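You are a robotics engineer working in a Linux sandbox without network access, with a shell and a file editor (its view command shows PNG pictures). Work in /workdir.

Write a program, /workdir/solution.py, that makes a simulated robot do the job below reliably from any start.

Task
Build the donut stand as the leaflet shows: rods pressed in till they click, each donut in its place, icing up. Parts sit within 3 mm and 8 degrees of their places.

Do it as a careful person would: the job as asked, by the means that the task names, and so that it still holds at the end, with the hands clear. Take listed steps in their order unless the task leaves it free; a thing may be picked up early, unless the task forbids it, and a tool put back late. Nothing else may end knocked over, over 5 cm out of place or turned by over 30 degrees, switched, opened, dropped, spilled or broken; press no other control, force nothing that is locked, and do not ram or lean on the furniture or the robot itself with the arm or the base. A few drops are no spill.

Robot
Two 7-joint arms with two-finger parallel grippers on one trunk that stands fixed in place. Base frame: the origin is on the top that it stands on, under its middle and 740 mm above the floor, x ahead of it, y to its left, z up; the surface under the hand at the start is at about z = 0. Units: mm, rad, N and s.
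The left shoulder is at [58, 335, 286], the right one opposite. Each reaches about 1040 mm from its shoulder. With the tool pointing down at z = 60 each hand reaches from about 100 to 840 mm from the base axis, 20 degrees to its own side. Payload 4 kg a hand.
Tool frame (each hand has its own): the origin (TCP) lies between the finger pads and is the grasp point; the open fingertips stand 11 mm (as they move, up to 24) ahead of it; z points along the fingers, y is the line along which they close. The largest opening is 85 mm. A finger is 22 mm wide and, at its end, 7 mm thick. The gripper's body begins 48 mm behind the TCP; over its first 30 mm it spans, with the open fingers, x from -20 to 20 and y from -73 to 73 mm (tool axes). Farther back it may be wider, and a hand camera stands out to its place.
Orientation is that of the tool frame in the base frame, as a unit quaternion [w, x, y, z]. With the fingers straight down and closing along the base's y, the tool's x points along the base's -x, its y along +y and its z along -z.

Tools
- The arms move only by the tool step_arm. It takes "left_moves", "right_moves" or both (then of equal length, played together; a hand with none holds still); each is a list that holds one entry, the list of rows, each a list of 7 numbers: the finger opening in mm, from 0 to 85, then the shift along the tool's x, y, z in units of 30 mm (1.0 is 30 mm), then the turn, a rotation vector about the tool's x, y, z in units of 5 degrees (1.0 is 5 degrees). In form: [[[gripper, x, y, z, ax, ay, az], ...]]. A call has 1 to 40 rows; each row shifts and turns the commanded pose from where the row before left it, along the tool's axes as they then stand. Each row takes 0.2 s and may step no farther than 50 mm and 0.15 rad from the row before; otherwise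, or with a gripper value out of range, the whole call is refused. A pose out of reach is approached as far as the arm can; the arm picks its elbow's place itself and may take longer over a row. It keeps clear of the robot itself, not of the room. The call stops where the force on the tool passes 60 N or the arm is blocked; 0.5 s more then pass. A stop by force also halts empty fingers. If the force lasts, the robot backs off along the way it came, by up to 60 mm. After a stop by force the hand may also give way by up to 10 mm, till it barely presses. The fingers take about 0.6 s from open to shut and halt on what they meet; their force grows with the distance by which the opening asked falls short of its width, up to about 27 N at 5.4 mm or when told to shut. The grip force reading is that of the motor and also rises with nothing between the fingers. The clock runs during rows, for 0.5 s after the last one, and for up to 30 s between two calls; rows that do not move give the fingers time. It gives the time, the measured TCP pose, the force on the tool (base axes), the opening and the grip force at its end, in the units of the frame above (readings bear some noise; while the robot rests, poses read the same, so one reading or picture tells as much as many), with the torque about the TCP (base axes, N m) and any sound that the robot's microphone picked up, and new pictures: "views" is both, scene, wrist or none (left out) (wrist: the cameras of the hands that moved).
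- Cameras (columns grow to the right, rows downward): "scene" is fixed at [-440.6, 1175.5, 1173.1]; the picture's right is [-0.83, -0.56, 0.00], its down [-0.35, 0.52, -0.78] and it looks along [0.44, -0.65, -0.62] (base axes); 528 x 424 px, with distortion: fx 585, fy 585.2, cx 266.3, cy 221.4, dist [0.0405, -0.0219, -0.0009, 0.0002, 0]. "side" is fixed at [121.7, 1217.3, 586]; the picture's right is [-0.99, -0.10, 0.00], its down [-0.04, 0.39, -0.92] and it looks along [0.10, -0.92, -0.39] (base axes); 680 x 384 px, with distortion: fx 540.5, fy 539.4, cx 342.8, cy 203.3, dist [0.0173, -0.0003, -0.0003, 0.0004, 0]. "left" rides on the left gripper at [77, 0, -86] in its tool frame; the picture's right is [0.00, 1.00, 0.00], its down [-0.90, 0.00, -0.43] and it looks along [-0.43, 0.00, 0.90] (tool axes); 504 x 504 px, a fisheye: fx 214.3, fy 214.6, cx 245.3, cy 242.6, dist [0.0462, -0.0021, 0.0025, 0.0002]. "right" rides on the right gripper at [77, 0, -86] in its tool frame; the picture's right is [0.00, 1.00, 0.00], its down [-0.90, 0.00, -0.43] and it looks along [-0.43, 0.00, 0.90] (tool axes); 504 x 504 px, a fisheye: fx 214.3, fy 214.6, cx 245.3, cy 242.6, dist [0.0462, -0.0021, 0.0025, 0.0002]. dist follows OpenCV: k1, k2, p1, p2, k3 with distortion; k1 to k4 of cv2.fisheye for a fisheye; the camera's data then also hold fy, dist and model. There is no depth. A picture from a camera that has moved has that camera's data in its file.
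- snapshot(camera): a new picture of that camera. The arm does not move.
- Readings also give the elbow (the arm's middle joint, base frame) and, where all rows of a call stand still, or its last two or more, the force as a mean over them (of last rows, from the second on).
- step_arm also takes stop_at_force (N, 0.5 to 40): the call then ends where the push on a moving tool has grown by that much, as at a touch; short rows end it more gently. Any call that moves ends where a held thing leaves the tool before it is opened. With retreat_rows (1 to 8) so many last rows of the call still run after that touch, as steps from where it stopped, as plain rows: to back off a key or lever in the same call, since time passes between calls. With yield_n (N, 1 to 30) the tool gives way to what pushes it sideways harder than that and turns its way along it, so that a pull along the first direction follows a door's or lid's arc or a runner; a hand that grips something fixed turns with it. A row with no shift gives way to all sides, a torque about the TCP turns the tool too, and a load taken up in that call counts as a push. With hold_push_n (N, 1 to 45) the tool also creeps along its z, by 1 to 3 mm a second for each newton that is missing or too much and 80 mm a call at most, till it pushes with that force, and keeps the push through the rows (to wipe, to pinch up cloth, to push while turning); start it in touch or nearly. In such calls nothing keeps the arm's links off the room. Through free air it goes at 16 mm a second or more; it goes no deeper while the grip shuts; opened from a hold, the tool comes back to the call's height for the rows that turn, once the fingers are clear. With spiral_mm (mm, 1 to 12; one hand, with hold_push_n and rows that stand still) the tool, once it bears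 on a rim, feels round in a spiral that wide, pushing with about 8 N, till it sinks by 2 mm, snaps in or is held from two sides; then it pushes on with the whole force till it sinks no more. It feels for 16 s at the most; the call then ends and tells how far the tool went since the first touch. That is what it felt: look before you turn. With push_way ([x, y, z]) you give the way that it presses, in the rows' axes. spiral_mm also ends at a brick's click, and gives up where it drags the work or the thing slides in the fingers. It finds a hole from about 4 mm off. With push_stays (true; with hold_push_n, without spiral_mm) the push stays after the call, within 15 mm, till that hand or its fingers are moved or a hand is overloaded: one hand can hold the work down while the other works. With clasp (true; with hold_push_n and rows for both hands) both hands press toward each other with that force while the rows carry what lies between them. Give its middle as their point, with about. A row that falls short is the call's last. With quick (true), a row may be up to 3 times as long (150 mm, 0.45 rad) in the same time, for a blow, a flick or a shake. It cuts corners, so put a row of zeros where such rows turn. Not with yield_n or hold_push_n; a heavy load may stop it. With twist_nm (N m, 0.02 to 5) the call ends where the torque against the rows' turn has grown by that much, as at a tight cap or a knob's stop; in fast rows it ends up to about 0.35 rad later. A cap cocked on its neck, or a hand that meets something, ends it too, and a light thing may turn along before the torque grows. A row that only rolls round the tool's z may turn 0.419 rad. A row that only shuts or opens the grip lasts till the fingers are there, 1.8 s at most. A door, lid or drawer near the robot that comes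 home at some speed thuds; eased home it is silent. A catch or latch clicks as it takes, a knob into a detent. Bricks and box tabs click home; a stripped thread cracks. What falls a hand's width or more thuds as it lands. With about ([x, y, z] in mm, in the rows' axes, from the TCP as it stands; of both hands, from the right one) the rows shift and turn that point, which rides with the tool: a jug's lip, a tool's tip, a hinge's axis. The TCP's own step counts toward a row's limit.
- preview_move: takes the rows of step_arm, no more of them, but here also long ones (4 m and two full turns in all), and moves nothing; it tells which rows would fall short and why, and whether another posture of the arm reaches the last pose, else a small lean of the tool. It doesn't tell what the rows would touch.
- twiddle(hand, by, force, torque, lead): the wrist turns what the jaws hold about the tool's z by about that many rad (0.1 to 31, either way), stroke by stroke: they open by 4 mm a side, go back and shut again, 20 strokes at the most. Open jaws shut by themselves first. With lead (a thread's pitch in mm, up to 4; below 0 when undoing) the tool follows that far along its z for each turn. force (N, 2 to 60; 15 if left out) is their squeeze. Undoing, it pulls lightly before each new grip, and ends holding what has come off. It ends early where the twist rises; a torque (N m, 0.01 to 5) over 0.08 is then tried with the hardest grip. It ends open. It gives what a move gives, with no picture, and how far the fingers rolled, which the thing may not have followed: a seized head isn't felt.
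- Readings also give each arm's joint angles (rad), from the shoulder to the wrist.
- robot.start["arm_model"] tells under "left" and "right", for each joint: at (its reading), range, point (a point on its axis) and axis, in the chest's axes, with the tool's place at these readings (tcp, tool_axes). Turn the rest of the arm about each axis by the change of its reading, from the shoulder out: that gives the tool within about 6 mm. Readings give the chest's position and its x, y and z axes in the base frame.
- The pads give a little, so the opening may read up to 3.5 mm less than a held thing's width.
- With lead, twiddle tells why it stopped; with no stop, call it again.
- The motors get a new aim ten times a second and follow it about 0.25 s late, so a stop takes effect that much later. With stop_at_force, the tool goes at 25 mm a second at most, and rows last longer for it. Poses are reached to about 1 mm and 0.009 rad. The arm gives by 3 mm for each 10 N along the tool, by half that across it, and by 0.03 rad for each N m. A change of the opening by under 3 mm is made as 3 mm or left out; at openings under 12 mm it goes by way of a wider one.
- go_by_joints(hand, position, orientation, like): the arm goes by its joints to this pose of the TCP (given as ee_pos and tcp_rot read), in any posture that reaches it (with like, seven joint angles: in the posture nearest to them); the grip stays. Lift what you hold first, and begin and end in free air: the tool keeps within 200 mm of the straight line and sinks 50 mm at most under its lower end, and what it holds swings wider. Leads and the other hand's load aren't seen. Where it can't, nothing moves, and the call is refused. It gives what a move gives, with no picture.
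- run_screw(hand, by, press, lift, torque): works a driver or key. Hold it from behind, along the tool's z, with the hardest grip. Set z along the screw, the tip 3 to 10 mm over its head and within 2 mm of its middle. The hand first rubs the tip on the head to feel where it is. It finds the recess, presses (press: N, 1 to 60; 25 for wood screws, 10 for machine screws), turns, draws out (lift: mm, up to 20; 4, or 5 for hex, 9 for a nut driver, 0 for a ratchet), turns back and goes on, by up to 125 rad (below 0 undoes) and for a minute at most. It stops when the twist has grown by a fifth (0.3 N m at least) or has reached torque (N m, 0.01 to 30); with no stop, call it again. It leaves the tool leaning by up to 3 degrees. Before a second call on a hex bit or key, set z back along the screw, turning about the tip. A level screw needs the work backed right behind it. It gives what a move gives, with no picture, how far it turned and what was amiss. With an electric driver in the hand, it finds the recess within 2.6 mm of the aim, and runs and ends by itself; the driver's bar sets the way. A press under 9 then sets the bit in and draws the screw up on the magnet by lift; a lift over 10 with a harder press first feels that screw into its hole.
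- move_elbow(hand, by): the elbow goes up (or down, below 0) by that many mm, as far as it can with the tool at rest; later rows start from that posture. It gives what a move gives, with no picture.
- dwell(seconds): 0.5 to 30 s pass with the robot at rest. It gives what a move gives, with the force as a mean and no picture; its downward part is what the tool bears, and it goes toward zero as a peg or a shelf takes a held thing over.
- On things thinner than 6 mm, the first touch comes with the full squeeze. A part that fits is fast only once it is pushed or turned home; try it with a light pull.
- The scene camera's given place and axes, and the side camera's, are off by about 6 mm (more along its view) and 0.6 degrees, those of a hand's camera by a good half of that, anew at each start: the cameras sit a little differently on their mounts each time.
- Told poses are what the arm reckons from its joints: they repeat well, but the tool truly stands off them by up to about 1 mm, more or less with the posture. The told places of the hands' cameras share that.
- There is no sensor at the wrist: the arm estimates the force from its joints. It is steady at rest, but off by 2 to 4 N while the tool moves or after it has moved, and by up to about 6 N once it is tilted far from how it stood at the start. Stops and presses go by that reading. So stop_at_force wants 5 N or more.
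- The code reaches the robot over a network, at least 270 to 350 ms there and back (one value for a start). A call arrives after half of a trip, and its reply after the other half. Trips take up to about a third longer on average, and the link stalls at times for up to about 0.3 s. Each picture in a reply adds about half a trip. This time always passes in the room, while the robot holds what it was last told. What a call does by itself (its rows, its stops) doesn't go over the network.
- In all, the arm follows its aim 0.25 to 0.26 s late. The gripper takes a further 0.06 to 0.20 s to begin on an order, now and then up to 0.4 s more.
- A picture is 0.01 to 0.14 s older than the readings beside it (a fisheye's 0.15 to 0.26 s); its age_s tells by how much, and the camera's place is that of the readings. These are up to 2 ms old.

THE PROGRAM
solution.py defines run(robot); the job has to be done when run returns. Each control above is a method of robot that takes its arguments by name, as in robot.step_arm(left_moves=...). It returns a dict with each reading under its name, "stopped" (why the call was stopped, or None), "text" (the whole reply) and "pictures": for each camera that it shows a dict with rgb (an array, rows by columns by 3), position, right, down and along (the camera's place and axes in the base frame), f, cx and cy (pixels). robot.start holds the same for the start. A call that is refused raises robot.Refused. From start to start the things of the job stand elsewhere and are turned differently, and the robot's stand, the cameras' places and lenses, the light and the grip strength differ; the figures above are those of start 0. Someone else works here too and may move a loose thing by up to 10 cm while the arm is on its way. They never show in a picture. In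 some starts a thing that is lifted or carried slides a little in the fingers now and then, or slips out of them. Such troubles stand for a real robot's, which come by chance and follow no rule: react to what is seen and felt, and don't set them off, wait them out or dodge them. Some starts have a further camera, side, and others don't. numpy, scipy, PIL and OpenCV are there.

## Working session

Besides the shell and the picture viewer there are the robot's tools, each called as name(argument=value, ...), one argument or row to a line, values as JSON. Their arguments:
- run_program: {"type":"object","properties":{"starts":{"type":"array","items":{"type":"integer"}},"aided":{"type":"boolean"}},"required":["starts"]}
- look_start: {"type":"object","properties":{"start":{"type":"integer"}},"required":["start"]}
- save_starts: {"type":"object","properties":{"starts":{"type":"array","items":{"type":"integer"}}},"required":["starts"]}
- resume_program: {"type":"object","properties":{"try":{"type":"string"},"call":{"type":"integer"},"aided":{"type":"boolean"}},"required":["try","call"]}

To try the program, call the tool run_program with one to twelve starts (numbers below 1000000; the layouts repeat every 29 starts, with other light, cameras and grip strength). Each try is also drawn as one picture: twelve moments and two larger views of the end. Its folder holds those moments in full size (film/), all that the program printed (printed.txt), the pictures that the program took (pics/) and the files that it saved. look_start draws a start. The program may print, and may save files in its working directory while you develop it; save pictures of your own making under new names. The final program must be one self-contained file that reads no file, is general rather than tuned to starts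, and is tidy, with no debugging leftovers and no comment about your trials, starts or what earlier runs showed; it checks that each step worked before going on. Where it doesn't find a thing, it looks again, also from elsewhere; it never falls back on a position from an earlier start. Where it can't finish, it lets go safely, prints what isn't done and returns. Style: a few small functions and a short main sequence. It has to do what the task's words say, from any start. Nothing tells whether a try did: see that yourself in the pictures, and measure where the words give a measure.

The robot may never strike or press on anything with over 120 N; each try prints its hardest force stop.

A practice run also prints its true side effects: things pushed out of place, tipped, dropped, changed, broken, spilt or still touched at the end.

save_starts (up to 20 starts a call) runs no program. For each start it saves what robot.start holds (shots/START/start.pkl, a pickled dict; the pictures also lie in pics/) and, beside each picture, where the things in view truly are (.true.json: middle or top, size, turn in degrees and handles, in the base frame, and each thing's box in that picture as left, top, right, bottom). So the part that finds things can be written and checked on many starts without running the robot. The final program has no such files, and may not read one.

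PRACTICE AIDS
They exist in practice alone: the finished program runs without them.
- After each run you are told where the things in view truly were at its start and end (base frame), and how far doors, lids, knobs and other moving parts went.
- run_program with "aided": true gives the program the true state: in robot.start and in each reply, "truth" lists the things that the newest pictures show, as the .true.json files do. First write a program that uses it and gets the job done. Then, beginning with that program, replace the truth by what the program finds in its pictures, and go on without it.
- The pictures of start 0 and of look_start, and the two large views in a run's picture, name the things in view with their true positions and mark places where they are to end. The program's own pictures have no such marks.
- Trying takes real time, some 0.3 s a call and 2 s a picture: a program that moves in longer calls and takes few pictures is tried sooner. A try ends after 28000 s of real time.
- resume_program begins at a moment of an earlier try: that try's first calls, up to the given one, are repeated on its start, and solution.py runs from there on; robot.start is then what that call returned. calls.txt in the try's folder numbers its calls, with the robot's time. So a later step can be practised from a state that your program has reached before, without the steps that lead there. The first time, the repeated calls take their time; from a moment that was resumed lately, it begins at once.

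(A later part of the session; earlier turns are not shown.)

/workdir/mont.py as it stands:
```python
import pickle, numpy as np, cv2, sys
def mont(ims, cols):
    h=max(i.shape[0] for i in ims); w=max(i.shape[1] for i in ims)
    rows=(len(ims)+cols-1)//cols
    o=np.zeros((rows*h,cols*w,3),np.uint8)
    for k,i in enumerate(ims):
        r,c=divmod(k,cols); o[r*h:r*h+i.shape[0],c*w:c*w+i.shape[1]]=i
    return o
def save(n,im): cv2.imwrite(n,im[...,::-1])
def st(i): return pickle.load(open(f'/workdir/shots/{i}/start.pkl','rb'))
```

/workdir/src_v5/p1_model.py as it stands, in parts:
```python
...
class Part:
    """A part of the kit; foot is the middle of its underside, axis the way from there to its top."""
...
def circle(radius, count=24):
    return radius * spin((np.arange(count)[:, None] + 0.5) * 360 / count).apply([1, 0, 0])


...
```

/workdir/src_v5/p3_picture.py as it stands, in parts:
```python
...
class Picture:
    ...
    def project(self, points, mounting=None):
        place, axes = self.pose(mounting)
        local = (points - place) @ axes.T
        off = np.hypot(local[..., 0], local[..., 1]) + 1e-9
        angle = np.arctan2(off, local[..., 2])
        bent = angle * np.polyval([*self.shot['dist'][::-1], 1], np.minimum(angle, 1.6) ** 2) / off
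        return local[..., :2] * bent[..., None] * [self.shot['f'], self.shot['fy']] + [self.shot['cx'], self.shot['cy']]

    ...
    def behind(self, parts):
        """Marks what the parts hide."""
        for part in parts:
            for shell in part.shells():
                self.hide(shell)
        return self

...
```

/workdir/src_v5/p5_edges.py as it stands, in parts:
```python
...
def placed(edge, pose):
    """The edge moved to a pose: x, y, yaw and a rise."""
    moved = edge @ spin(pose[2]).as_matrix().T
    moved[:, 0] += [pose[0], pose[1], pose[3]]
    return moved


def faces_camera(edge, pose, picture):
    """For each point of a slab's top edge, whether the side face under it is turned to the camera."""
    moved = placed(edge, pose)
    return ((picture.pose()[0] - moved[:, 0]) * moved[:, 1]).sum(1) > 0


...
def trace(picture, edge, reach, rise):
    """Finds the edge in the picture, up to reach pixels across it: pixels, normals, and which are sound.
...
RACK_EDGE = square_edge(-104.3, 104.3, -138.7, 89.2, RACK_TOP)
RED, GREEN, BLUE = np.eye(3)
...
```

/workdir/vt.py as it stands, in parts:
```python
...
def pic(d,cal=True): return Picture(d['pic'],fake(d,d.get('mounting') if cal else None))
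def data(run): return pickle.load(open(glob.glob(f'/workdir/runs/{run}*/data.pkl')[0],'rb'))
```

```bash
cd /workdir && cat src/p6_plan.py src/p9_main.py src/dbg.py build.sh; cat tr.py seg.sh lg.sh crop.py vt.py
```

```text
# ---------------------------------------------------------------- choosing how to take and set a part

ROBOT_BLOCKS = [(0, 0, 0, 0, 0, 58, 80), (-20, 0, 0, 95, 34, 0, 110), (-100, 0, 0, 100, 0, 25, 2000),
                (60, 330, 0, 0, 0, 56, 400), (60, -330, 0, 0, 0, 56, 400)]
ALL_ROUND = tuple(range(0, 360, 20))
FINIAL_PITCHES = (0, -12, 12, -24, 24, -34)


@dataclass
class Grasp:
    """A way to hold a part. The offset leads from its foot to the TCP, with x along the camera's heading."""
    pitch: float
    offset: np.ndarray
    width: float
    slack: float
    headings: tuple = ALL_ROUND
    cost: float = 0.0

    @property
    def opening(self):
        return min(85, self.width + self.slack)

    def pose(self, part, heading):
        """The TCP and the tool's turn at the part; for a lying rod, heading 180 makes the other end its foot."""
        if part.lying and heading:
            part, heading = Part(part.name, part.along(1), part.yaw + 180, -part.axis), 0
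        return part.foot + part.axes(heading).apply(self.offset), part.axes(heading) * attitude(0, self.pitch)


@dataclass
class Approach:
    """A vertical way down to a part or its place: from top by clear to low."""
    cost: float
    heading: float
    turn: Rot
    top: np.ndarray
    clear: np.ndarray
    low: np.ndarray

    def reached_by(self, arm):
        """Brings the hand to clear, if it can go on from there."""
        return arm.jump(self.top, self.turn, [self.clear, self.low]) and arm.move(self.clear)


def tip_offset(pitch, width, above, along=0.0):
    """The offset that brings the pads' lowest corners so far above the part's foot."""
    lean = np.radians(abs(pitch))
    return np.array([along - pitch / 7, 0, above + fingertip(width) * np.cos(lean) + 11 * np.sin(lean)])


def grasps(part):
    if part.lying:
        return [Grasp(p, [2.5, 0, part.height / 2 + shift] - attitude(0, p).apply([-11, 0, 24]), 8, 14,
                      cost=abs(p - 45) / 40 + abs(shift) / 30) for p in (45, 55, 35) for shift in (0, -15, 15)]
    if part.kind == 'rod':
        return [Grasp(p, part.height * UP - attitude(0, p).apply([-0.6 * p, 0, -43]), 8, 30, cost=abs(p) / 20)
                for p in (0, -10, 10, -20, 20)]
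    if part.kind == 'finial':
        return [Grasp(p, tip_offset(p, 23, 4), 23, 14, (askew, 180 + askew), abs(p) / 50 + abs(askew) / 60)
                for p in FINIAL_PITCHES for askew in (0, -12, 12, -22, 22)]
    if part.kind == 'sign':
        faces = [Grasp(p, tip_offset(p, 6, 25, -np.sign(p) * end), 6, 10, (0, 180))
                 for p, end in ((14, 29), (20, 29), (20, 22), (26, 22), (32, 15), (35, 18)) for p in (p, -p)]
        return faces + [Grasp(p, tip_offset(p, 72, 26), 72, 13, (90, 270)) for p in (12, 20, 30, 36, -30, -38)]
    above = 2 if part.kind == 'disc' else 3
    return [Grasp(p, tip_offset(p, part.width, above), part.width, 13, cost=cost)
            for p, cost in ((-36, 0), (-28, 0.1), (0, 0.2), (-15, 0.3))]


def gap_at(point, turn, opening, blocks, free_to=0.0):
    """How far the hand stays from the blocks and from the leaflet that leans at the back, behind free_to."""
    points = point + turn.apply(hull(opening))
    leaflet = 0.85 * (max(435, free_to) + 0.6 * points[:, 2] - points[:, 0])
    return min(clearance(points, blocks), leaflet[points[:, 2] < 275].min(initial=100))


def approach(side, part, grasp, heading, blocks):
    """The approach to the part from a heading, or None where the arm or the hand has no room."""
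    low, turn = grasp.pose(part, heading)
    tops = [(apart(block, low), block[6]) for block in blocks if block[6] < 300] + [(0, part.along(1)[2])]
    clear = low + UP * max(60, max(top for distance, top in tops if distance < 130) + 15 - part.foot[2])
    top = aloft(side, clear, turn, max(160, *(top for _, top in tops)) + 60 + grasp.offset[2])
    room = best_posture(side, [top, clear, low], turn)[1]
    other_arm = (85, -480 * SIGN[side], 0, 10, 150, 75, 2000)
    free_to = max(part.foot[0], part.along(1)[0]) + min(part.width / 2, 27)
    gap = gap_at(low, turn, grasp.opening, [*blocks, other_arm], free_to) if room > -0.04 else 0
    return Approach(6 / (gap + 1) + 0.15 / (room + 0.1), heading, turn, top, clear, low) if gap > 1.5 else None


def let_go_early(goal, grasp, rod):
    """How far above its place a ring must be let go, so that the rod does not reach the hand."""
    points = grasp.offset + attitude(0, grasp.pitch).apply(hull(grasp.width))
    roof = points[np.hypot(points[:, 0], points[:, 1]) < 8, 2].min(initial=500)
    return max(0.0, rod.foot[2] + rod.height + 6 - roof - goal.foot[2])


def setting(side, goal, grasp, built, blocks):
    """The approaches to a part's place."""
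    rods = [part for part in built if part.kind == 'rod' and apart(part.foot, goal.foot) < 10]
    early = let_go_early(goal, grasp, rods[0]) if goal.is_ring and rods else 0
    raised = Part(goal.name, goal.foot + early * UP, goal.yaw)
    ways = [way for heading in grasp.headings if (way := approach(side, raised, grasp, heading, blocks))]
    for way in ways:
        way.cost += early / 25
    return ways


def turning_cost(part, taken, set_down):
    """Finials must keep their front; the sign reads the same from both sides."""
    return 0 if taken == set_down else {'finial': np.inf, 'sign': 3}.get(part.kind, 0)


# ---------------------------------------------------------------- making mishaps good


def stand_back(bench):
    """Sets the load down where it lay, or in its place in the rack."""
    load, name = bench.load, bench.load.part.name
    home = bench.in_rack(name) if load.part.home else load.part
    way = carry(bench, home)
    if home.home:
        load.bring(home.foot + 60 * UP)
        measure_rack(bench, bench.look(load.arm))
        home = bench.in_rack(name)
    if home.kind == 'rod':
        touch_down(load, at(bench.rack, [home.home[0] + 16, home.home[1], RACK_TOP]))
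    thread(load, home.foot + 16 * UP, 20 if home.home else 16)
    release(bench)
    bench.loose.append(home)
    load.arm.move(np.array([*load.arm.aim[:2], way.clear[2]]))
    load.arm.move(way.top)


def free_hand(bench):
    """Gets the working hand empty and above everything; a load that can't go back is let go where it touches down."""
    arm = bench.arms[bench.busy]
    try:
        arm.rise()
        if arm.load:
            bench.setbacks[bench.load.part.name, arm.side, bench.load.grasp.pitch] += 1
            stand_back(bench)
    except Trouble as trouble:
        print(f'Freeing the hand: {trouble}.')
        note('TROUBLE again', trouble)
        if arm.load:
            arm.sink(bench.load.foot()[2])
            release(bench)
        arm.rise()


def look_again(bench, name):
    """Finds the loose parts anew, and the base and the rack if they have been moved; gives the pictures."""
    for pictures in look_over(bench, bench.setbacks[name] // 2):
        for which, spot, least in (('base', spot_base, 0.5), ('rack', spot_rack, 0.55)):
            old = getattr(bench, which)
            score, frame = max((spot(p, old, 130, old[2] + np.arange(-30, 31, 2)) for p in pictures), key=lambda f: f[0])
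            note('again', which, score, frame - old)
            if score > least and apart(frame, old) > 9:
                bench.move_frame(which, frame, bench.built if which == 'base' else [])
        if take_stock(bench, pictures):
            break
    return pictures


def two_views(bench, spot, across):
    """Two pictures from above a spot, one from either side of it."""
    def plan(side, yaw, height):
        turn = attitude(yaw)
        points = [spot + s * across - turn.apply([77, 0, height]) for s in (-70, 70)]
        gap = min(gap_at(point, turn, 85, bench.blocks()) for point in points)
        return min(best_posture(side, points, turn)[1], (gap - 25) / 50) - height / 1000, side, turn, points

    plans = itertools.starmap(plan, itertools.product(SIGN, ALL_ROUND, (165, 230)))
    _, side, turn, points = max(plans, key=lambda p: p[0])
    arm = bench.use(side)
    if not arm.jump(aloft(side, points[0], turn, 290), turn, points):
        raise Trouble('no hand gets above it')
    pictures = [arm.look() for point in points if arm.move(point)]
    arm.rise()
    return pictures


def meeting(cameras, points):
    """Where the sight lines from the cameras through the points meet."""
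    across = [np.eye(3) - np.outer(sight, sight) for sight in unit(np.subtract(points, cameras))]
    return np.linalg.solve(sum(across), sum(plane @ camera for plane, camera in zip(across, cameras)))


def find_fallen_rod(bench, pictures, name):
    """The rod as it lies on the bench or leans on something, if it does."""
    length, others = KIT[name][2], bench.built + [part for part in bench.loose if part.name != name]
    hints = [spot_bar(p.behind(others), length, np.array([270, p.pose()[0][1], 14]), 260) for p in pictures]
    for score, frame in sorted((hint for hint in hints if hint[0] > 0.33), key=lambda hint: -hint[0])[:2]:
        middle = at(frame, [0, 0, 14])
        views = two_views(bench, middle, spin(frame[2]).apply([0, 1, 0]))
        scores, (first, second) = zip(*(spot_bar_ends(view.behind(others), length, middle) for view in views))
        second = second if (first[1] - first[0]) @ (second[1] - second[0]) > 0 else second[::-1]
        foot, top = (meeting([view.pose()[0] for view in views], ends) for ends in zip(first, second))
        note('lies', score, frame, scores, foot, top, np.linalg.norm(top - foot))
        axis = unit((top - foot) * [1, 1, abs(top - foot)[2] > 11])
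        if min(scores) > 0.45 and -40 < np.linalg.norm(top - foot) - length < 15 and abs(axis[2]) < 0.75:
            return Part(name, (foot + top - length * axis) / 2, bearing_of(axis), axis)
    return None


def make_good(bench, name, place):
    """Looks again after a mishap. A fallen rod is stood back in the rack; else it is there, or loose in its bush."""
    pictures = look_again(bench, name)
    if KIT[name][0] == 'rod':
        standing = bench.in_rack(name) if bench.setbacks[name] % 2 else bench.goal(name, place)
        rod = find_fallen_rod(bench, pictures, name) or standing
        bench.loose = [rod if part.name == name else part for part in bench.loose]
        if rod.lying:
            take(bench, bench.in_rack(name))
            stand_back(bench)


# ---------------------------------------------------------------- the job


def do_step(bench, name, place):
    """Builds one part in; after a mishap it frees the hand, looks again and begins anew."""
    done = len(bench.built)
    for attempt in range(8):
        try:
            if attempt:
                make_good(bench, name, place)
            take(bench, bench.goal(name, place))
            build_in(bench, place)
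        except Trouble as trouble:
            print(f'The {name} ({place}): {trouble}.')
            note('TROUBLE', trouble)
            bench.setbacks[name] += 1
            free_hand(bench)
        if len(bench.built) > done:
            return
    raise Trouble(f'the {name} could not be built in')


def run(robot):
    bench = Bench(robot)
    try:
        survey(bench)
        for name, place in STEPS:
            do_step(bench, name, place)
    except Trouble as trouble:
        print(f'Stopped: {trouble}. Not done:', ', '.join(f'{n} ({p})' for n, p in STEPS[len(bench.built):]))
    else:
        print('The donut stand is built.')
    for arm in bench.arms.values():
        arm.park()




import pickle as _pk, traceback as _tb
_LOG=open('log.txt','w'); _DATA=[]; _S={'n':0,'t':0,'bench':None}
_SKIP=('chest','ee_pos','tcp_rot','wrist_force','ft_torque','gripper_width','finger_force','time_s','elbow','joint angles','joints allow','mean force')
def _f(a):
    if isinstance(a,(np.ndarray,list,tuple)): return '['+' '.join(_f(x) for x in a)+']'
    return f'{a:.2f}' if isinstance(a,(float,np.floating)) else str(a)
def _r(v): return ' '.join(f'{x:.1f}' for x in v)
def note(*a): _LOG.write(f"#{_S['n']} t{_S['t']:.0f} "+' '.join(_f(x) for x in a)+'\n'); _LOG.flush()
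class _Spy:
    def __init__(s,r): s.r=r; s.start=r.start; s.Refused=r.Refused
    def __getattr__(s,k):
        def call(**kw):
            try: rep=getattr(s.r,k)(**kw)
            except s.Refused as e: _S['n']+=1; note('REFUSED',k,e); raise
            _S['n']+=1; _S['t']=rep.get('time_s',_S['t']); _S['truth']=rep.get('truth')
            if k!='snapshot':
                x=' | '.join(l.split('; the comm')[0] for l in rep['text'].split('\n') if l.strip() and not any(q in l for q in _SKIP))
                side=kw.get('hand') or ('left' if 'left_moves' in kw else 'right' if 'right_moves' in kw else _S['bench'].busy)
                if k!='preview_move': note(' .',k[:4],side[0],_r(rep[side+'_ee_pos']),'F',_r(rep[side+'_wrist_force']),'w',rep[side+'_gripper_width'],rep[side+'_finger_force'],_r(rep[side+'_joint angles'])+' e%.0f'%rep[side+'_elbow'][2],x[:400])
                else: note(' . preview',x[:200])
            return rep
        return call
_look=Arm.look
def _spy_look(arm):
    p=_look(arm); b=_S['bench']
    _DATA.append(dict(n=_S['n'],side=arm.side,pic=p.shot,point=arm.point,turn=arm.turn.as_quat(),width=arm.width,mounting=arm.mounting.copy(),truth=_S['truth'],base=b.base,rack=b.rack,
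        loose=[(q.name,q.foot.copy(),q.yaw) for q in b.loose],built=[(q.name,q.foot.copy(),q.yaw) for q in b.built],step=_S.get('step')))
    note('picture',len(_DATA)-1)
    return p
Arm.look=_spy_look
_init=Bench.__init__
def _spy_init(b,r): _init(b,r); _S['bench']=b
Bench.__init__=_spy_init
_STATES={}
def _state(b):
    P=lambda ps:[(q.name,q.foot.tolist(),float(q.yaw)) for q in ps]
    return dict(arms={k:(a.aim.tolist(),a.facing.as_quat().tolist(),float(a.opening),a.mounting.tolist()) for k,a in b.arms.items()},
        base=b.base.tolist(),rack=b.rack.tolist(),busy=b.busy,loose=P(b.loose),built=P(b.built),fences=[tuple(map(float,f)) for f in b.fences],tray=[t.tolist() for t in b.tray])
_do=do_step
_FIRST=len(RESUME[1]['built']) if RESUME else 0
def do_step(b,name,place):
    k=_S['k']=_S.get('k',-1)+1
    if k<_FIRST or COUNT and k>=_FIRST+COUNT: return
    _S['step']=(name,place); _STATES[len(b.built)]=(_S['n'],_state(b)); _pk.dump(_STATES,open('states.pkl','wb'))
    note('STEP',len(b.built),name,place)
    if RESUME and len(RESUME)>2 and k==_FIRST:
        for a in b.arms.values(): a.aim,a.facing,a.opening=a.point,a.turn,float(np.clip(a.width,0,85))
        b.busy=RESUME[2]; b.setbacks[name]+=1
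        try: free_hand(b); make_good(b,name,place)
        except Trouble as t: note('TROUBLE',t); free_hand(b)
    return _do(b,name,place)
if RESUME:
    _S['n']=RESUME[0]
    def survey(b):
        st=RESUME[1]
        for k,(aim,q,o,m) in st['arms'].items():
            a=b.arms[k]; a.aim,a.facing,a.opening=np.array(aim),Rot.from_quat(q),o; a.mounting[:]=m
        b.base,b.rack,b.busy,b.fences=np.array(st['base']),np.array(st['rack']),st['busy'],st['fences']
        b.tray=[np.array(t) for t in st.get('tray',[])]
        b.loose,b.built=([Part(n,np.array(f),y) for n,f,y in st[k]] for k in ('loose','built'))
_run=run
def run(robot):
    try: _run(_Spy(robot))
    except Exception: print(_tb.format_exc()[-900:])
    finally: _pk.dump(_DATA,open('data.pkl','wb'))
#!/bin/bash
# ./build.sh [final] | [RUN STEP [COUNT]]
cd /workdir
if [ "$1" = final ]; then cat src/p[0-9]*.py | grep -v '^ *note(' | sed -e :a -e '/^\n*$/{$d;N;ba' -e '}' > solution.py; exit; fi
cat src/p[0-9]*.py > solution.py
python3 - "$@" >> solution.py <<'P'
import sys,pickle,glob
a=sys.argv[1:]; R=None; C=0
if a and a[0]!='-':
    d=glob.glob(f'/workdir/runs/{a[0]}*')[0]; R=pickle.load(open(d+'/states.pkl','rb'))[int(a[1])]
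    L=open(d+'/log.txt').read().split('\n'); T=[l.split()[1] for l in L if l.startswith(f'#{R[0]} ')][0]
    print('resume',d,'log call',R[0],T,[l for l in open(d+'/calls.txt').read().split('\n') if l and abs(float(l.split()[1])-float(T[1:]))<0.6],file=sys.stderr)
if len(a)>2: C=int(a[2])
if len(a)>3: R=(int(a[3]),R[1],a[4])
print(f'RESUME={R!r}\nCOUNT={C}')
P
cat src/dbg.py >> solution.py
python3 -m py_compile solution.py
import glob,re,sys
for f in sorted(glob.glob(f'/workdir/runs/{sys.argv[1]}*/log.txt')):
    L=open(f).read().split('\n'); step=None; out=[]; n=0; tg=0; felt=[]; extra=0
    for l in L:
        if ' STEP ' in l: step=' '.join(l.split()[3:]); n+=1
        if ' grip ' in l: tg=float(l.split()[1][1:])
        if ' felt ' in l and l.split()[3]!='49': felt.append(l.split()[3])
        if ' tried ' in l and '[0.00 0.00 0.00]' not in l: extra+=1
        if 'TROUBLE' in l: out.append(f"\n    {l.split()[0]} [{step}:{l.split('TROUBLE')[1][:60]} +{float(l.split()[1][1:])-tg:.0f}s]")
        elif 'thud' in l: out.append(f"\n    {l.split()[0]} thud ({step})")
    print(f.split('/')[3],n,'regrips',felt,'extra tries',extra,''.join(out[:12]))
#!/bin/bash
# seg.sh RUN FROM TO : log lines by call number
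awk -v a=$2 -v b=$3 '{n=substr($1,2)+0} n>=a && n<=b' /workdir/runs/$1*/log.txt | grep -v 'preview every' | sed -E 's/ (-?[0-9]\.[0-9] ){7}e[0-9]+//; s/stopped in row/stop/; s/the force on the tool changed by as much as was asked/force/; s/ \((right|left) hand\)//' | cut -c1-${4:-170}
#!/bin/bash
# short log of the last (or given) run
cd /workdir; L=$(ls -d runs/${1:-*}* | tail -1); echo $L
grep -v ' \. dwel\| \. step\|picture\| \. go_b\| \. preview every' $L/log.txt | cut -c1-${2:-200}; grep 'heard' $L/log.txt | grep -v snap | cut -c1-200; tail -n 3 $L/log.txt | cut -c1-300; cat $L/printed.txt
# crop.py RUN k1,k2,... [half] [scale] [cols] : crops round a point ahead of the TCP
import sys
from vt import *
from PIL import Image
D=data(sys.argv[1]); ks=[int(k) for k in sys.argv[2].split(',')]
half=int(sys.argv[3]) if len(sys.argv)>3 else 100; sc=float(sys.argv[4]) if len(sys.argv)>4 else 2; cols=int(sys.argv[5]) if len(sys.argv)>5 else 4
ims=[]
for k in ks:
    d=D[k]; p=pic(d); u,v=p.project(d['point']+Rot.from_quat(d['turn']).apply([0,0,50])).astype(int)
    u=np.clip(u,half,504-half); v=np.clip(v,half,504-half)
    im=(255*(d['pic']['rgb'][v-half:v+half,u-half:u+half]/255.)**0.8).astype(np.uint8)
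    im=cv2.resize(im,None,fx=sc,fy=sc,interpolation=cv2.INTER_CUBIC); cv2.putText(im,str(k),(4,18),0,0.6,(255,255,0),2); ims.append(im)
Image.fromarray(mont(ims,min(cols,len(ims)))).save('v/a.png')
import glob,pickle,types,time
for _f in sorted(glob.glob('/workdir/src/p[1-5]_*.py')): exec(open(_f).read())
from mont import mont,save,st
def fake(d,mounting=None):
    return types.SimpleNamespace(mounting=np.zeros(6) if mounting is None else mounting,width=d['width'],point=d['point'],turn=Rot.from_quat(d['turn']),side=d['side'])
def sets(pat='runs/01[01]_start*/data.pkl'):
    for f in sorted(glob.glob(pat)):
        D=pickle.load(open(f,'rb')); T={}
        for d in D:
            for t in d['truth'] or []: T[(t['name'],tuple(t['centre']))]=t
        yield f.split('/')[1],D,list(T.values())
def startsets():
    import lay
    for i in range(29):
        s=st(i); D=[]
        for side in SIGN:
            w,x,y,z=s[side+'_tcp_rot']; D.append(dict(tag='start',side=side,pic=s['pictures'][side],point=np.array(s[side+'_ee_pos']),turn=[x,y,z,w],width=85))
        yield i,D,lay.truth(i)

def pic(d,cal=True): return Picture(d['pic'],fake(d,d.get('mounting') if cal else None))
def data(run): return pickle.load(open(glob.glob(f'/workdir/runs/{run}*/data.pkl')[0],'rb'))
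```

```bash
cd /workdir && python3 tr.py 038; ls runs/ | tail -12
```

```text
038_start12 19 regrips [] extra tries 0 
    #226 [4 disc middle: it slipped out of the fingers +3s]
038_start20 19 regrips [] extra tries 6 
    #368 [8 vanilla right: the fingers met something +62s]
    #632 [14 strawberry middle: it slipped out of the fingers +23s]
038_start21 19 regrips [] extra tries 0 
    #231 thud (4 disc middle)
038_start22 16 regrips ['47.50'] extra tries 13 
    #388 [8 vanilla right: it is not where it should be +71s]
    #731 [15 rose right: it is not on its rod +89s]
    #753 [15 rose right: the fingers missed it +2s]
    #776 [15 rose right: the fingers missed it +1s]
    #799 [15 rose right: the fingers missed it +2s]
    #822 [15 rose right: the fingers missed it +2s]
    #845 [15 rose right: the fingers missed it +2s]
    #868 [15 rose right: the fingers missed it +2s]
    #891 [15 rose right: the fingers missed it +2s]
038_start23 15 regrips ['47.50'] extra tries 0 
    #421 [9 vanilla left: it slipped out of the fingers +21s]
    #642 thud (14 strawberry middle)
    #646 [14 strawberry middle: it slipped out of the fingers +10s]
    #671 [14 strawberry middle: it is not to be seen, or no hand has room at it +92s]
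    #696 [14 strawberry middle: it is not to be seen, or no hand has room at it +175s]
    #721 [14 strawberry middle: it is not to be seen, or no hand has room at it +259s]
    #746 [14 strawberry middle: it is not to be seen, or no hand has room at it +342s]
    #771 [14 strawberry middle: it is not to be seen, or no hand has room at it +426s]
    #796 [14 strawberry middle: it is not to be seen, or no hand has room at it +506s]
    #821 [14 strawberry middle: it is not to be seen, or no hand has room at it +589s]
038_start24 19 regrips [] extra tries 3 
    #529 [12 chocolate left: it slipped out of the fingers +14s]
038_start25 19 regrips [] extra tries 0 
038_start26 16 regrips [] extra tries 23 
    #641 [15 rose right: the left hand did not get to [162.  88. 170.] (out of reach +16s]
    #760 [15 rose right: it is not on its rod +127s]
    #775 [15 rose right: the rack is not where it was +168s]
    #791 [15 rose right: the rack is not where it was +212s]
    #807 [15 rose right: the rack is not where it was +255s]
    #823 [15 rose right: the rack is not where it was +298s]
    #839 [15 rose right: the rack is not where it was +340s]
    #855 [15 rose right: the rack is not where it was +382s]
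038_start27 19 regrips [] extra tries 0 
    #214 [4 disc middle: it is not where it should be +44s]
    #751 [18 sign slot: the left hand did not get to [231.  -5. 131.] (out of reach +12s]
038_start8 6 regrips [] extra tries 7 
    #231 [3 disc left: it is not where it should be +66s]
    #304 [5 disc right: it is not to be seen, or no hand has room at it +32s]
    #323 [5 disc right: the fingers met something +78s]
    #349 [5 disc right: it is not to be seen, or no hand has room at it +162s]
    #366 [5 disc right: it is not to be seen, or no hand has room at it +217s]
    #393 [5 disc right: the fingers met something +290s]
    #403 [5 disc right: it is not to be seen, or no hand has room at it +320s]
    #423 [5 disc right: it is not where it should be +364s]
    #449 [5 disc right: it is not to be seen, or no hand has room at it +444s]
036_start12
037_start12
038_start12
038_start20
038_start21
038_start22
038_start23
038_start24
038_start25
038_start26
038_start27
038_start8
```

```bash
cd /workdir && ./seg.sh 038_start22 660 735 190 | grep -v 'preview' | cut -c1-190
```

```text
#660 t1279  . step l 255.8 53.2 222.0 F -0.2 -1.4 0.7 w 46.80 2.90 
#661 t1279 picture 83
#661 t1279 base [0.29 -0.05 -0.02 -0.05] 1.00
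#662 t1281  . step l 255.9 53.2 221.8 F -0.2 -1.4 0.6 w 46.80 2.60 
#663 t1281 picture 84
#663 t1281 sighted 0.00
#664 t1282  . step l 256.5 53.3 196.8 F 0.7 -1.3 1.4 w 46.80 3.20 
#665 t1286  . step l 256.4 52.5 182.7 F -1.0 -0.8 -2.6 w 46.80 2.60 
#666 t1288  . step l 255.3 52.6 149.6 F -1.9 -0.2 3.1 w 46.80 3.10 
#667 t1291  . step l 255.6 53.2 142.1 F -2.0 -1.7 -0.5 w 46.80 3.10 
#667 t1291 tried [0.00 0.00 0.00] [-0.49 0.51 -44.10] 45.50 [-2.00 -1.70 -0.50]
#668 t1292  . step l 256.1 52.6 142.4 F 0.1 -1.7 -0.4 w 67.60 0.00 
#669 t1294  . step l 256.3 52.4 157.1 F 0.6 0.7 -0.6 w 67.60 0.10 
#670 t1295  . step l 256.0 52.5 201.6 F 0.9 -1.2 0.8 w 67.60 0.00 
#671 t1295 picture 85
#671 t1295 ring 0.92 [0.00 0.00 0.00] [0.23 -0.86 4.20] 0.96
#672 t1297  . step l 256.1 52.4 201.1 F 0.8 -0.7 0.8 w 67.60 0.00 
#673 t1298  . step l 254.7 52.8 246.4 F -0.7 0.1 0.6 w 67.60 0.00 
#673 t1298 STEP 15 rose right
#673 t1298 take rose left 12 23 0 0.90
#674 t1301  . step l 254.6 52.8 245.9 F -0.1 -0.4 1.0 w 37.60 0.00 
#675 t1314  . go_b l 208.0 -276.7 249.5 F 0.3 -1.3 1.3 w 37.60 0.10 
#677 t1316  . step l 208.0 -277.0 129.5 F 0.1 0.1 3.6 w 37.60 0.00 
#678 t1317  . step l 207.5 -277.2 119.3 F -1.3 -0.9 1.1 w 37.60 0.10 
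#679 t1317 picture 86
#679 t1317 rack [-3.18 0.61 -0.32 -0.09] 0.64
#680 t1319  . step l 207.6 -277.0 119.4 F -1.3 -0.9 1.1 w 37.60 0.10 
#681 t1320  . step l 204.8 -275.9 104.6 F -1.1 -0.7 3.1 w 37.60 0.00 
#682 t1321  . step l 205.0 -276.2 89.5 F -0.3 0.0 2.1 w 37.60 0.00 
#683 t1324  . step l 203.9 -275.3 49.5 F 0.0 -1.6 1.5 w 37.60 0.10 
#684 t1326  . step l 204.0 -275.5 49.5 F 0.0 -1.6 1.6 w 22.90 41.10 
#685 t1327  . dwel l 204.0 -275.5 49.5 F 0.0 -1.6 1.7 w 22.90 40.60 
#685 t1327 grip 22.90 40.60 [-0.50 0.15 0.19]
#686 t1329  . step l 204.8 -275.8 74.4 F -0.3 -1.4 -0.6 w 22.90 40.90 
#687 t1330  . step l 204.8 -276.1 129.2 F 0.2 -1.3 1.9 w 22.90 40.90 
#688 t1332  . step l 208.4 -276.9 249.7 F -2.0 -0.8 0.7 w 22.90 40.80 
#688 t1332 set 0 0.72
#689 t1345  . go_b l 338.9 19.3 248.8 F 0.5 -2.4 2.0 w 22.90 40.90 
#691 t1347  . step l 338.6 19.8 204.2 F 0.9 -1.9 1.9 w 22.90 40.90 
#692 t1348  . step l 337.9 19.1 172.9 F 0.2 -3.2 0.9 w 22.90 41.10 
#693 t1348 picture 87
#693 t1348 base [0.04 0.42 -0.16 -0.41] 0.95
#694 t1350  . step l 338.3 19.2 172.8 F 0.7 -1.2 2.8 w 22.90 40.60 
#695 t1351  . step l 338.7 20.3 148.9 F -0.1 -1.7 2.6 w 22.90 40.10 
#696 t1355  . step l 339.8 19.9 137.3 F -0.4 -1.3 2.4 w 22.90 40.70 stop 14: force
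#696 t1355 tried [0.00 0.00 0.00] [0.99 0.58 -0.19] 18.00 [-0.40 -1.30 2.40]
#697 t1356  . step l 339.6 19.6 142.0 F -1.0 -1.2 1.4 w 22.90 41.00 
#698 t1357  . step l 339.4 19.5 141.7 F -0.9 -1.2 1.5 w 22.90 40.40 
#699 t1359  . step l 339.1 19.6 136.1 F -1.1 -1.5 1.8 w 22.90 41.10 stop 8: force
#699 t1359 tried [0.00 0.00 0.00] [0.37 0.11 -1.40] 18.00 [-1.10 -1.50 1.80]
#700 t1360  . step l 338.8 19.6 140.9 F -0.5 -0.5 -0.2 w 22.90 40.80 
#701 t1362  . step l 336.9 19.9 139.7 F -2.1 -2.1 1.0 w 22.90 40.30 
#702 t1364  . step l 337.3 20.3 136.6 F 0.4 -1.8 2.1 w 22.90 41.00 stop 6: force
#702 t1364 tried [-1.30 0.00 0.00] [-1.55 0.10 -0.89] 18.00 [0.40 -1.80 2.10]
#703 t1365  . step l 337.6 20.4 140.7 F -0.6 -0.7 0.8 w 22.90 40.50 
#704 t1366  . step l 339.3 19.1 140.3 F -1.1 -0.1 1.4 w 22.90 40.80 
#705 t1368  . step l 339.7 19.1 136.0 F 1.3 -2.7 3.0 w 22.90 40.60 stop 7: force
#705 t1368 tried [1.30 0.00 0.00] [1.17 -0.21 -1.49] 18.00 [1.30 -2.70 3.00]
#706 t1369  . step l 339.3 19.3 140.2 F 1.1 0.1 0.1 w 22.90 41.00 
#707 t1370  . step l 338.4 18.8 139.8 F 1.5 0.4 -0.3 w 22.90 40.80 
#708 t1373  . step l 338.3 17.9 136.0 F -1.1 -1.4 2.0 w 22.90 40.50 stop 7: force
#708 t1373 tried [0.00 -1.30 0.00] [0.26 -1.81 -1.49] 18.00 [-1.10 -1.40 2.00]
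#709 t1374  . step l 338.7 17.8 140.1 F -0.6 -1.0 2.4 w 22.90 40.30 
#710 t1375  . step l 338.6 21.1 139.5 F -1.0 -1.8 1.9 w 22.90 40.70 
#711 t1377  . step l 339.3 20.6 135.8 F -3.6 -2.4 0.8 w 22.90 41.00 stop 6: force
#711 t1377 tried [0.00 1.30 0.00] [0.28 1.07 -1.69] 18.00 [-3.60 -2.40 0.80]
#712 t1378  . step l 339.1 21.0 139.9 F 0.8 -1.7 1.0 w 22.90 40.40 
#713 t1379  . step l 336.7 19.9 139.3 F -0.5 0.7 0.7 w 22.90 40.80 
#714 t1382  . step l 337.4 18.8 135.8 F -1.7 -1.0 3.1 w 22.90 40.40 stop 6: force
#714 t1382 tried [-1.30 -1.30 0.00] [-0.89 -1.27 -1.69] 18.00 [-1.70 -1.00 3.10]
#715 t1383  . step l 337.3 19.1 140.0 F -0.9 -0.3 1.7 w 22.90 41.00 
#716 t1384  . step l 337.2 21.1 139.2 F 1.2 -1.5 2.5 w 22.90 40.50 
#717 t1386  . step l 338.8 21.2 134.9 F -1.3 -2.6 7.1 w 22.90 40.40 
#718 t1389  . step l 339.7 20.1 126.5 F 0.4 -1.3 3.1 w 22.90 40.90 stop 10: force
#718 t1389 tried [-1.30 1.30 0.00] [1.02 0.65 -10.98] 18.00 [0.40 -1.30 3.10]
#719 t1390  . step l 338.9 21.5 126.3 F -0.1 -1.8 1.0 w 36.30 0.10 
#720 t1392  . step l 339.0 21.4 141.3 F -0.4 -1.3 -0.6 w 36.30 0.10 
#721 t1393  . step l 338.6 21.1 203.5 F 1.0 -0.5 2.2 w 36.30 0.00 
#722 t1394  . step l 339.1 20.3 249.5 F 1.8 -1.2 0.8 w 36.30 0.00 
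#722 t1394 take rose left 0 3 180 0.46
#723 t1396  . step l 339.1 20.3 248.9 F 0.4 -1.0 0.7 w 36.30 0.00 
#724 t1404  . go_b l 341.8 24.1 292.4 F 1.4 -1.5 -0.2 w 36.30 0.10 
#726 t1405  . step l 342.4 24.0 245.1 F 1.2 -1.3 2.4 w 36.30 0.00 
#727 t1409  . step l 342.2 23.9 165.6 F 0.8 -1.0 3.2 w 36.30 0.00 
#728 t1412  . step l 342.1 24.0 165.7 F 0.8 -1.0 3.1 w 0.00 33.10 
#728 t1412 pinch 0.00 33.10 [0.80 -1.00 3.10]
#729 t1413  . step l 342.1 24.0 165.7 F 0.7 -1.0 3.1 w 36.80 0.00 
#730 t1414  . step l 342.5 24.8 245.7 F 0.5 -0.3 1.8 w 36.80 0.10 
#731 t1416  . step l 342.1 24.7 291.6 F -1.0 -2.1 0.9 w 36.80 0.00 
#731 t1416 TROUBLE it is not on its rod
#732 t1417  . step l 342.1 24.7 291.6 F -1.0 -2.0 1.0 w 36.80 0.00 
#733 t1423  . go_b l 149.5 820.4 349.6 F 1.4 -2.2 0.7 w 36.80 0.00 
#734 t1426  . go_b r 330.2 -619.7 330.5 F -0.4 0.0 -0.6 w 67.20 0.20 
#735 t1426 picture 88
```

```bash
cd /workdir && cat > rk.py <<'E'
# rk.py RUN k : overlay of rack edge (guess) and finials
import sys
from vt import *
from PIL import Image
ims=[]
for a in sys.argv[1:]:
    run,k=a.split(':'); D=data(run); d=D[int(k)]; p=pic(d)
    im=cv2.resize((255*(d['pic']['rgb']/255.)**0.7).astype(np.uint8),None,fx=2,fy=2,interpolation=cv2.INTER_CUBIC)
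    for name,foot,yaw in d['loose']+d['built']:
        p.behind([Part(name,foot,yaw)])
    guess=[*d['rack'],0]; edge=RACK_EDGE.copy(); edge[faces_camera(edge,guess,p),0,2]=0
    px,n,sound,seen=trace(p,placed(edge,guess),7,BLUE)
    for q,s,v in zip(px,sound,seen):
        if s: cv2.circle(im,tuple((q*2+0.5).astype(int)),2,(255,0,0),-1)
    for q,v in zip(p.project(placed(edge,guess)[:,0]),seen): cv2.circle(im,tuple((q*2+.5).astype(int)),1,(0,255,0) if v else (0,0,255),-1)
    print(d['rack'],[(t['name'],t['centre'],t.get('turn')) for t in d['truth'] if 'rose' in t['name'] or 'rack' in t['name']],[ (n,f.round(1)) for n,f,y in d['loose']])
    ims.append(im)
Image.fromarray(np.hstack(ims)).save('v/a.png')
E
grep -n 'picture\|rack \|take' runs/038_start26/log.txt | sed -n '/#63[0-9]/,/#79[0-9]/p' | head -30; python3 rk.py 038_start22:86
```

```text
[ 294.85533099 -231.94891862  252.97199961] [('rose finial', [201.0, -289.0, 51.0], None)] [('horseshoe', array([ 248.4, -144.5,   20. ])), ('trophy', array([ 227.9, -211.5,   20. ])), ('rose', array([ 207.4, -278.4,   20. ])), ('sign', array([ 180.1, -196.8,    4. ]))]
```

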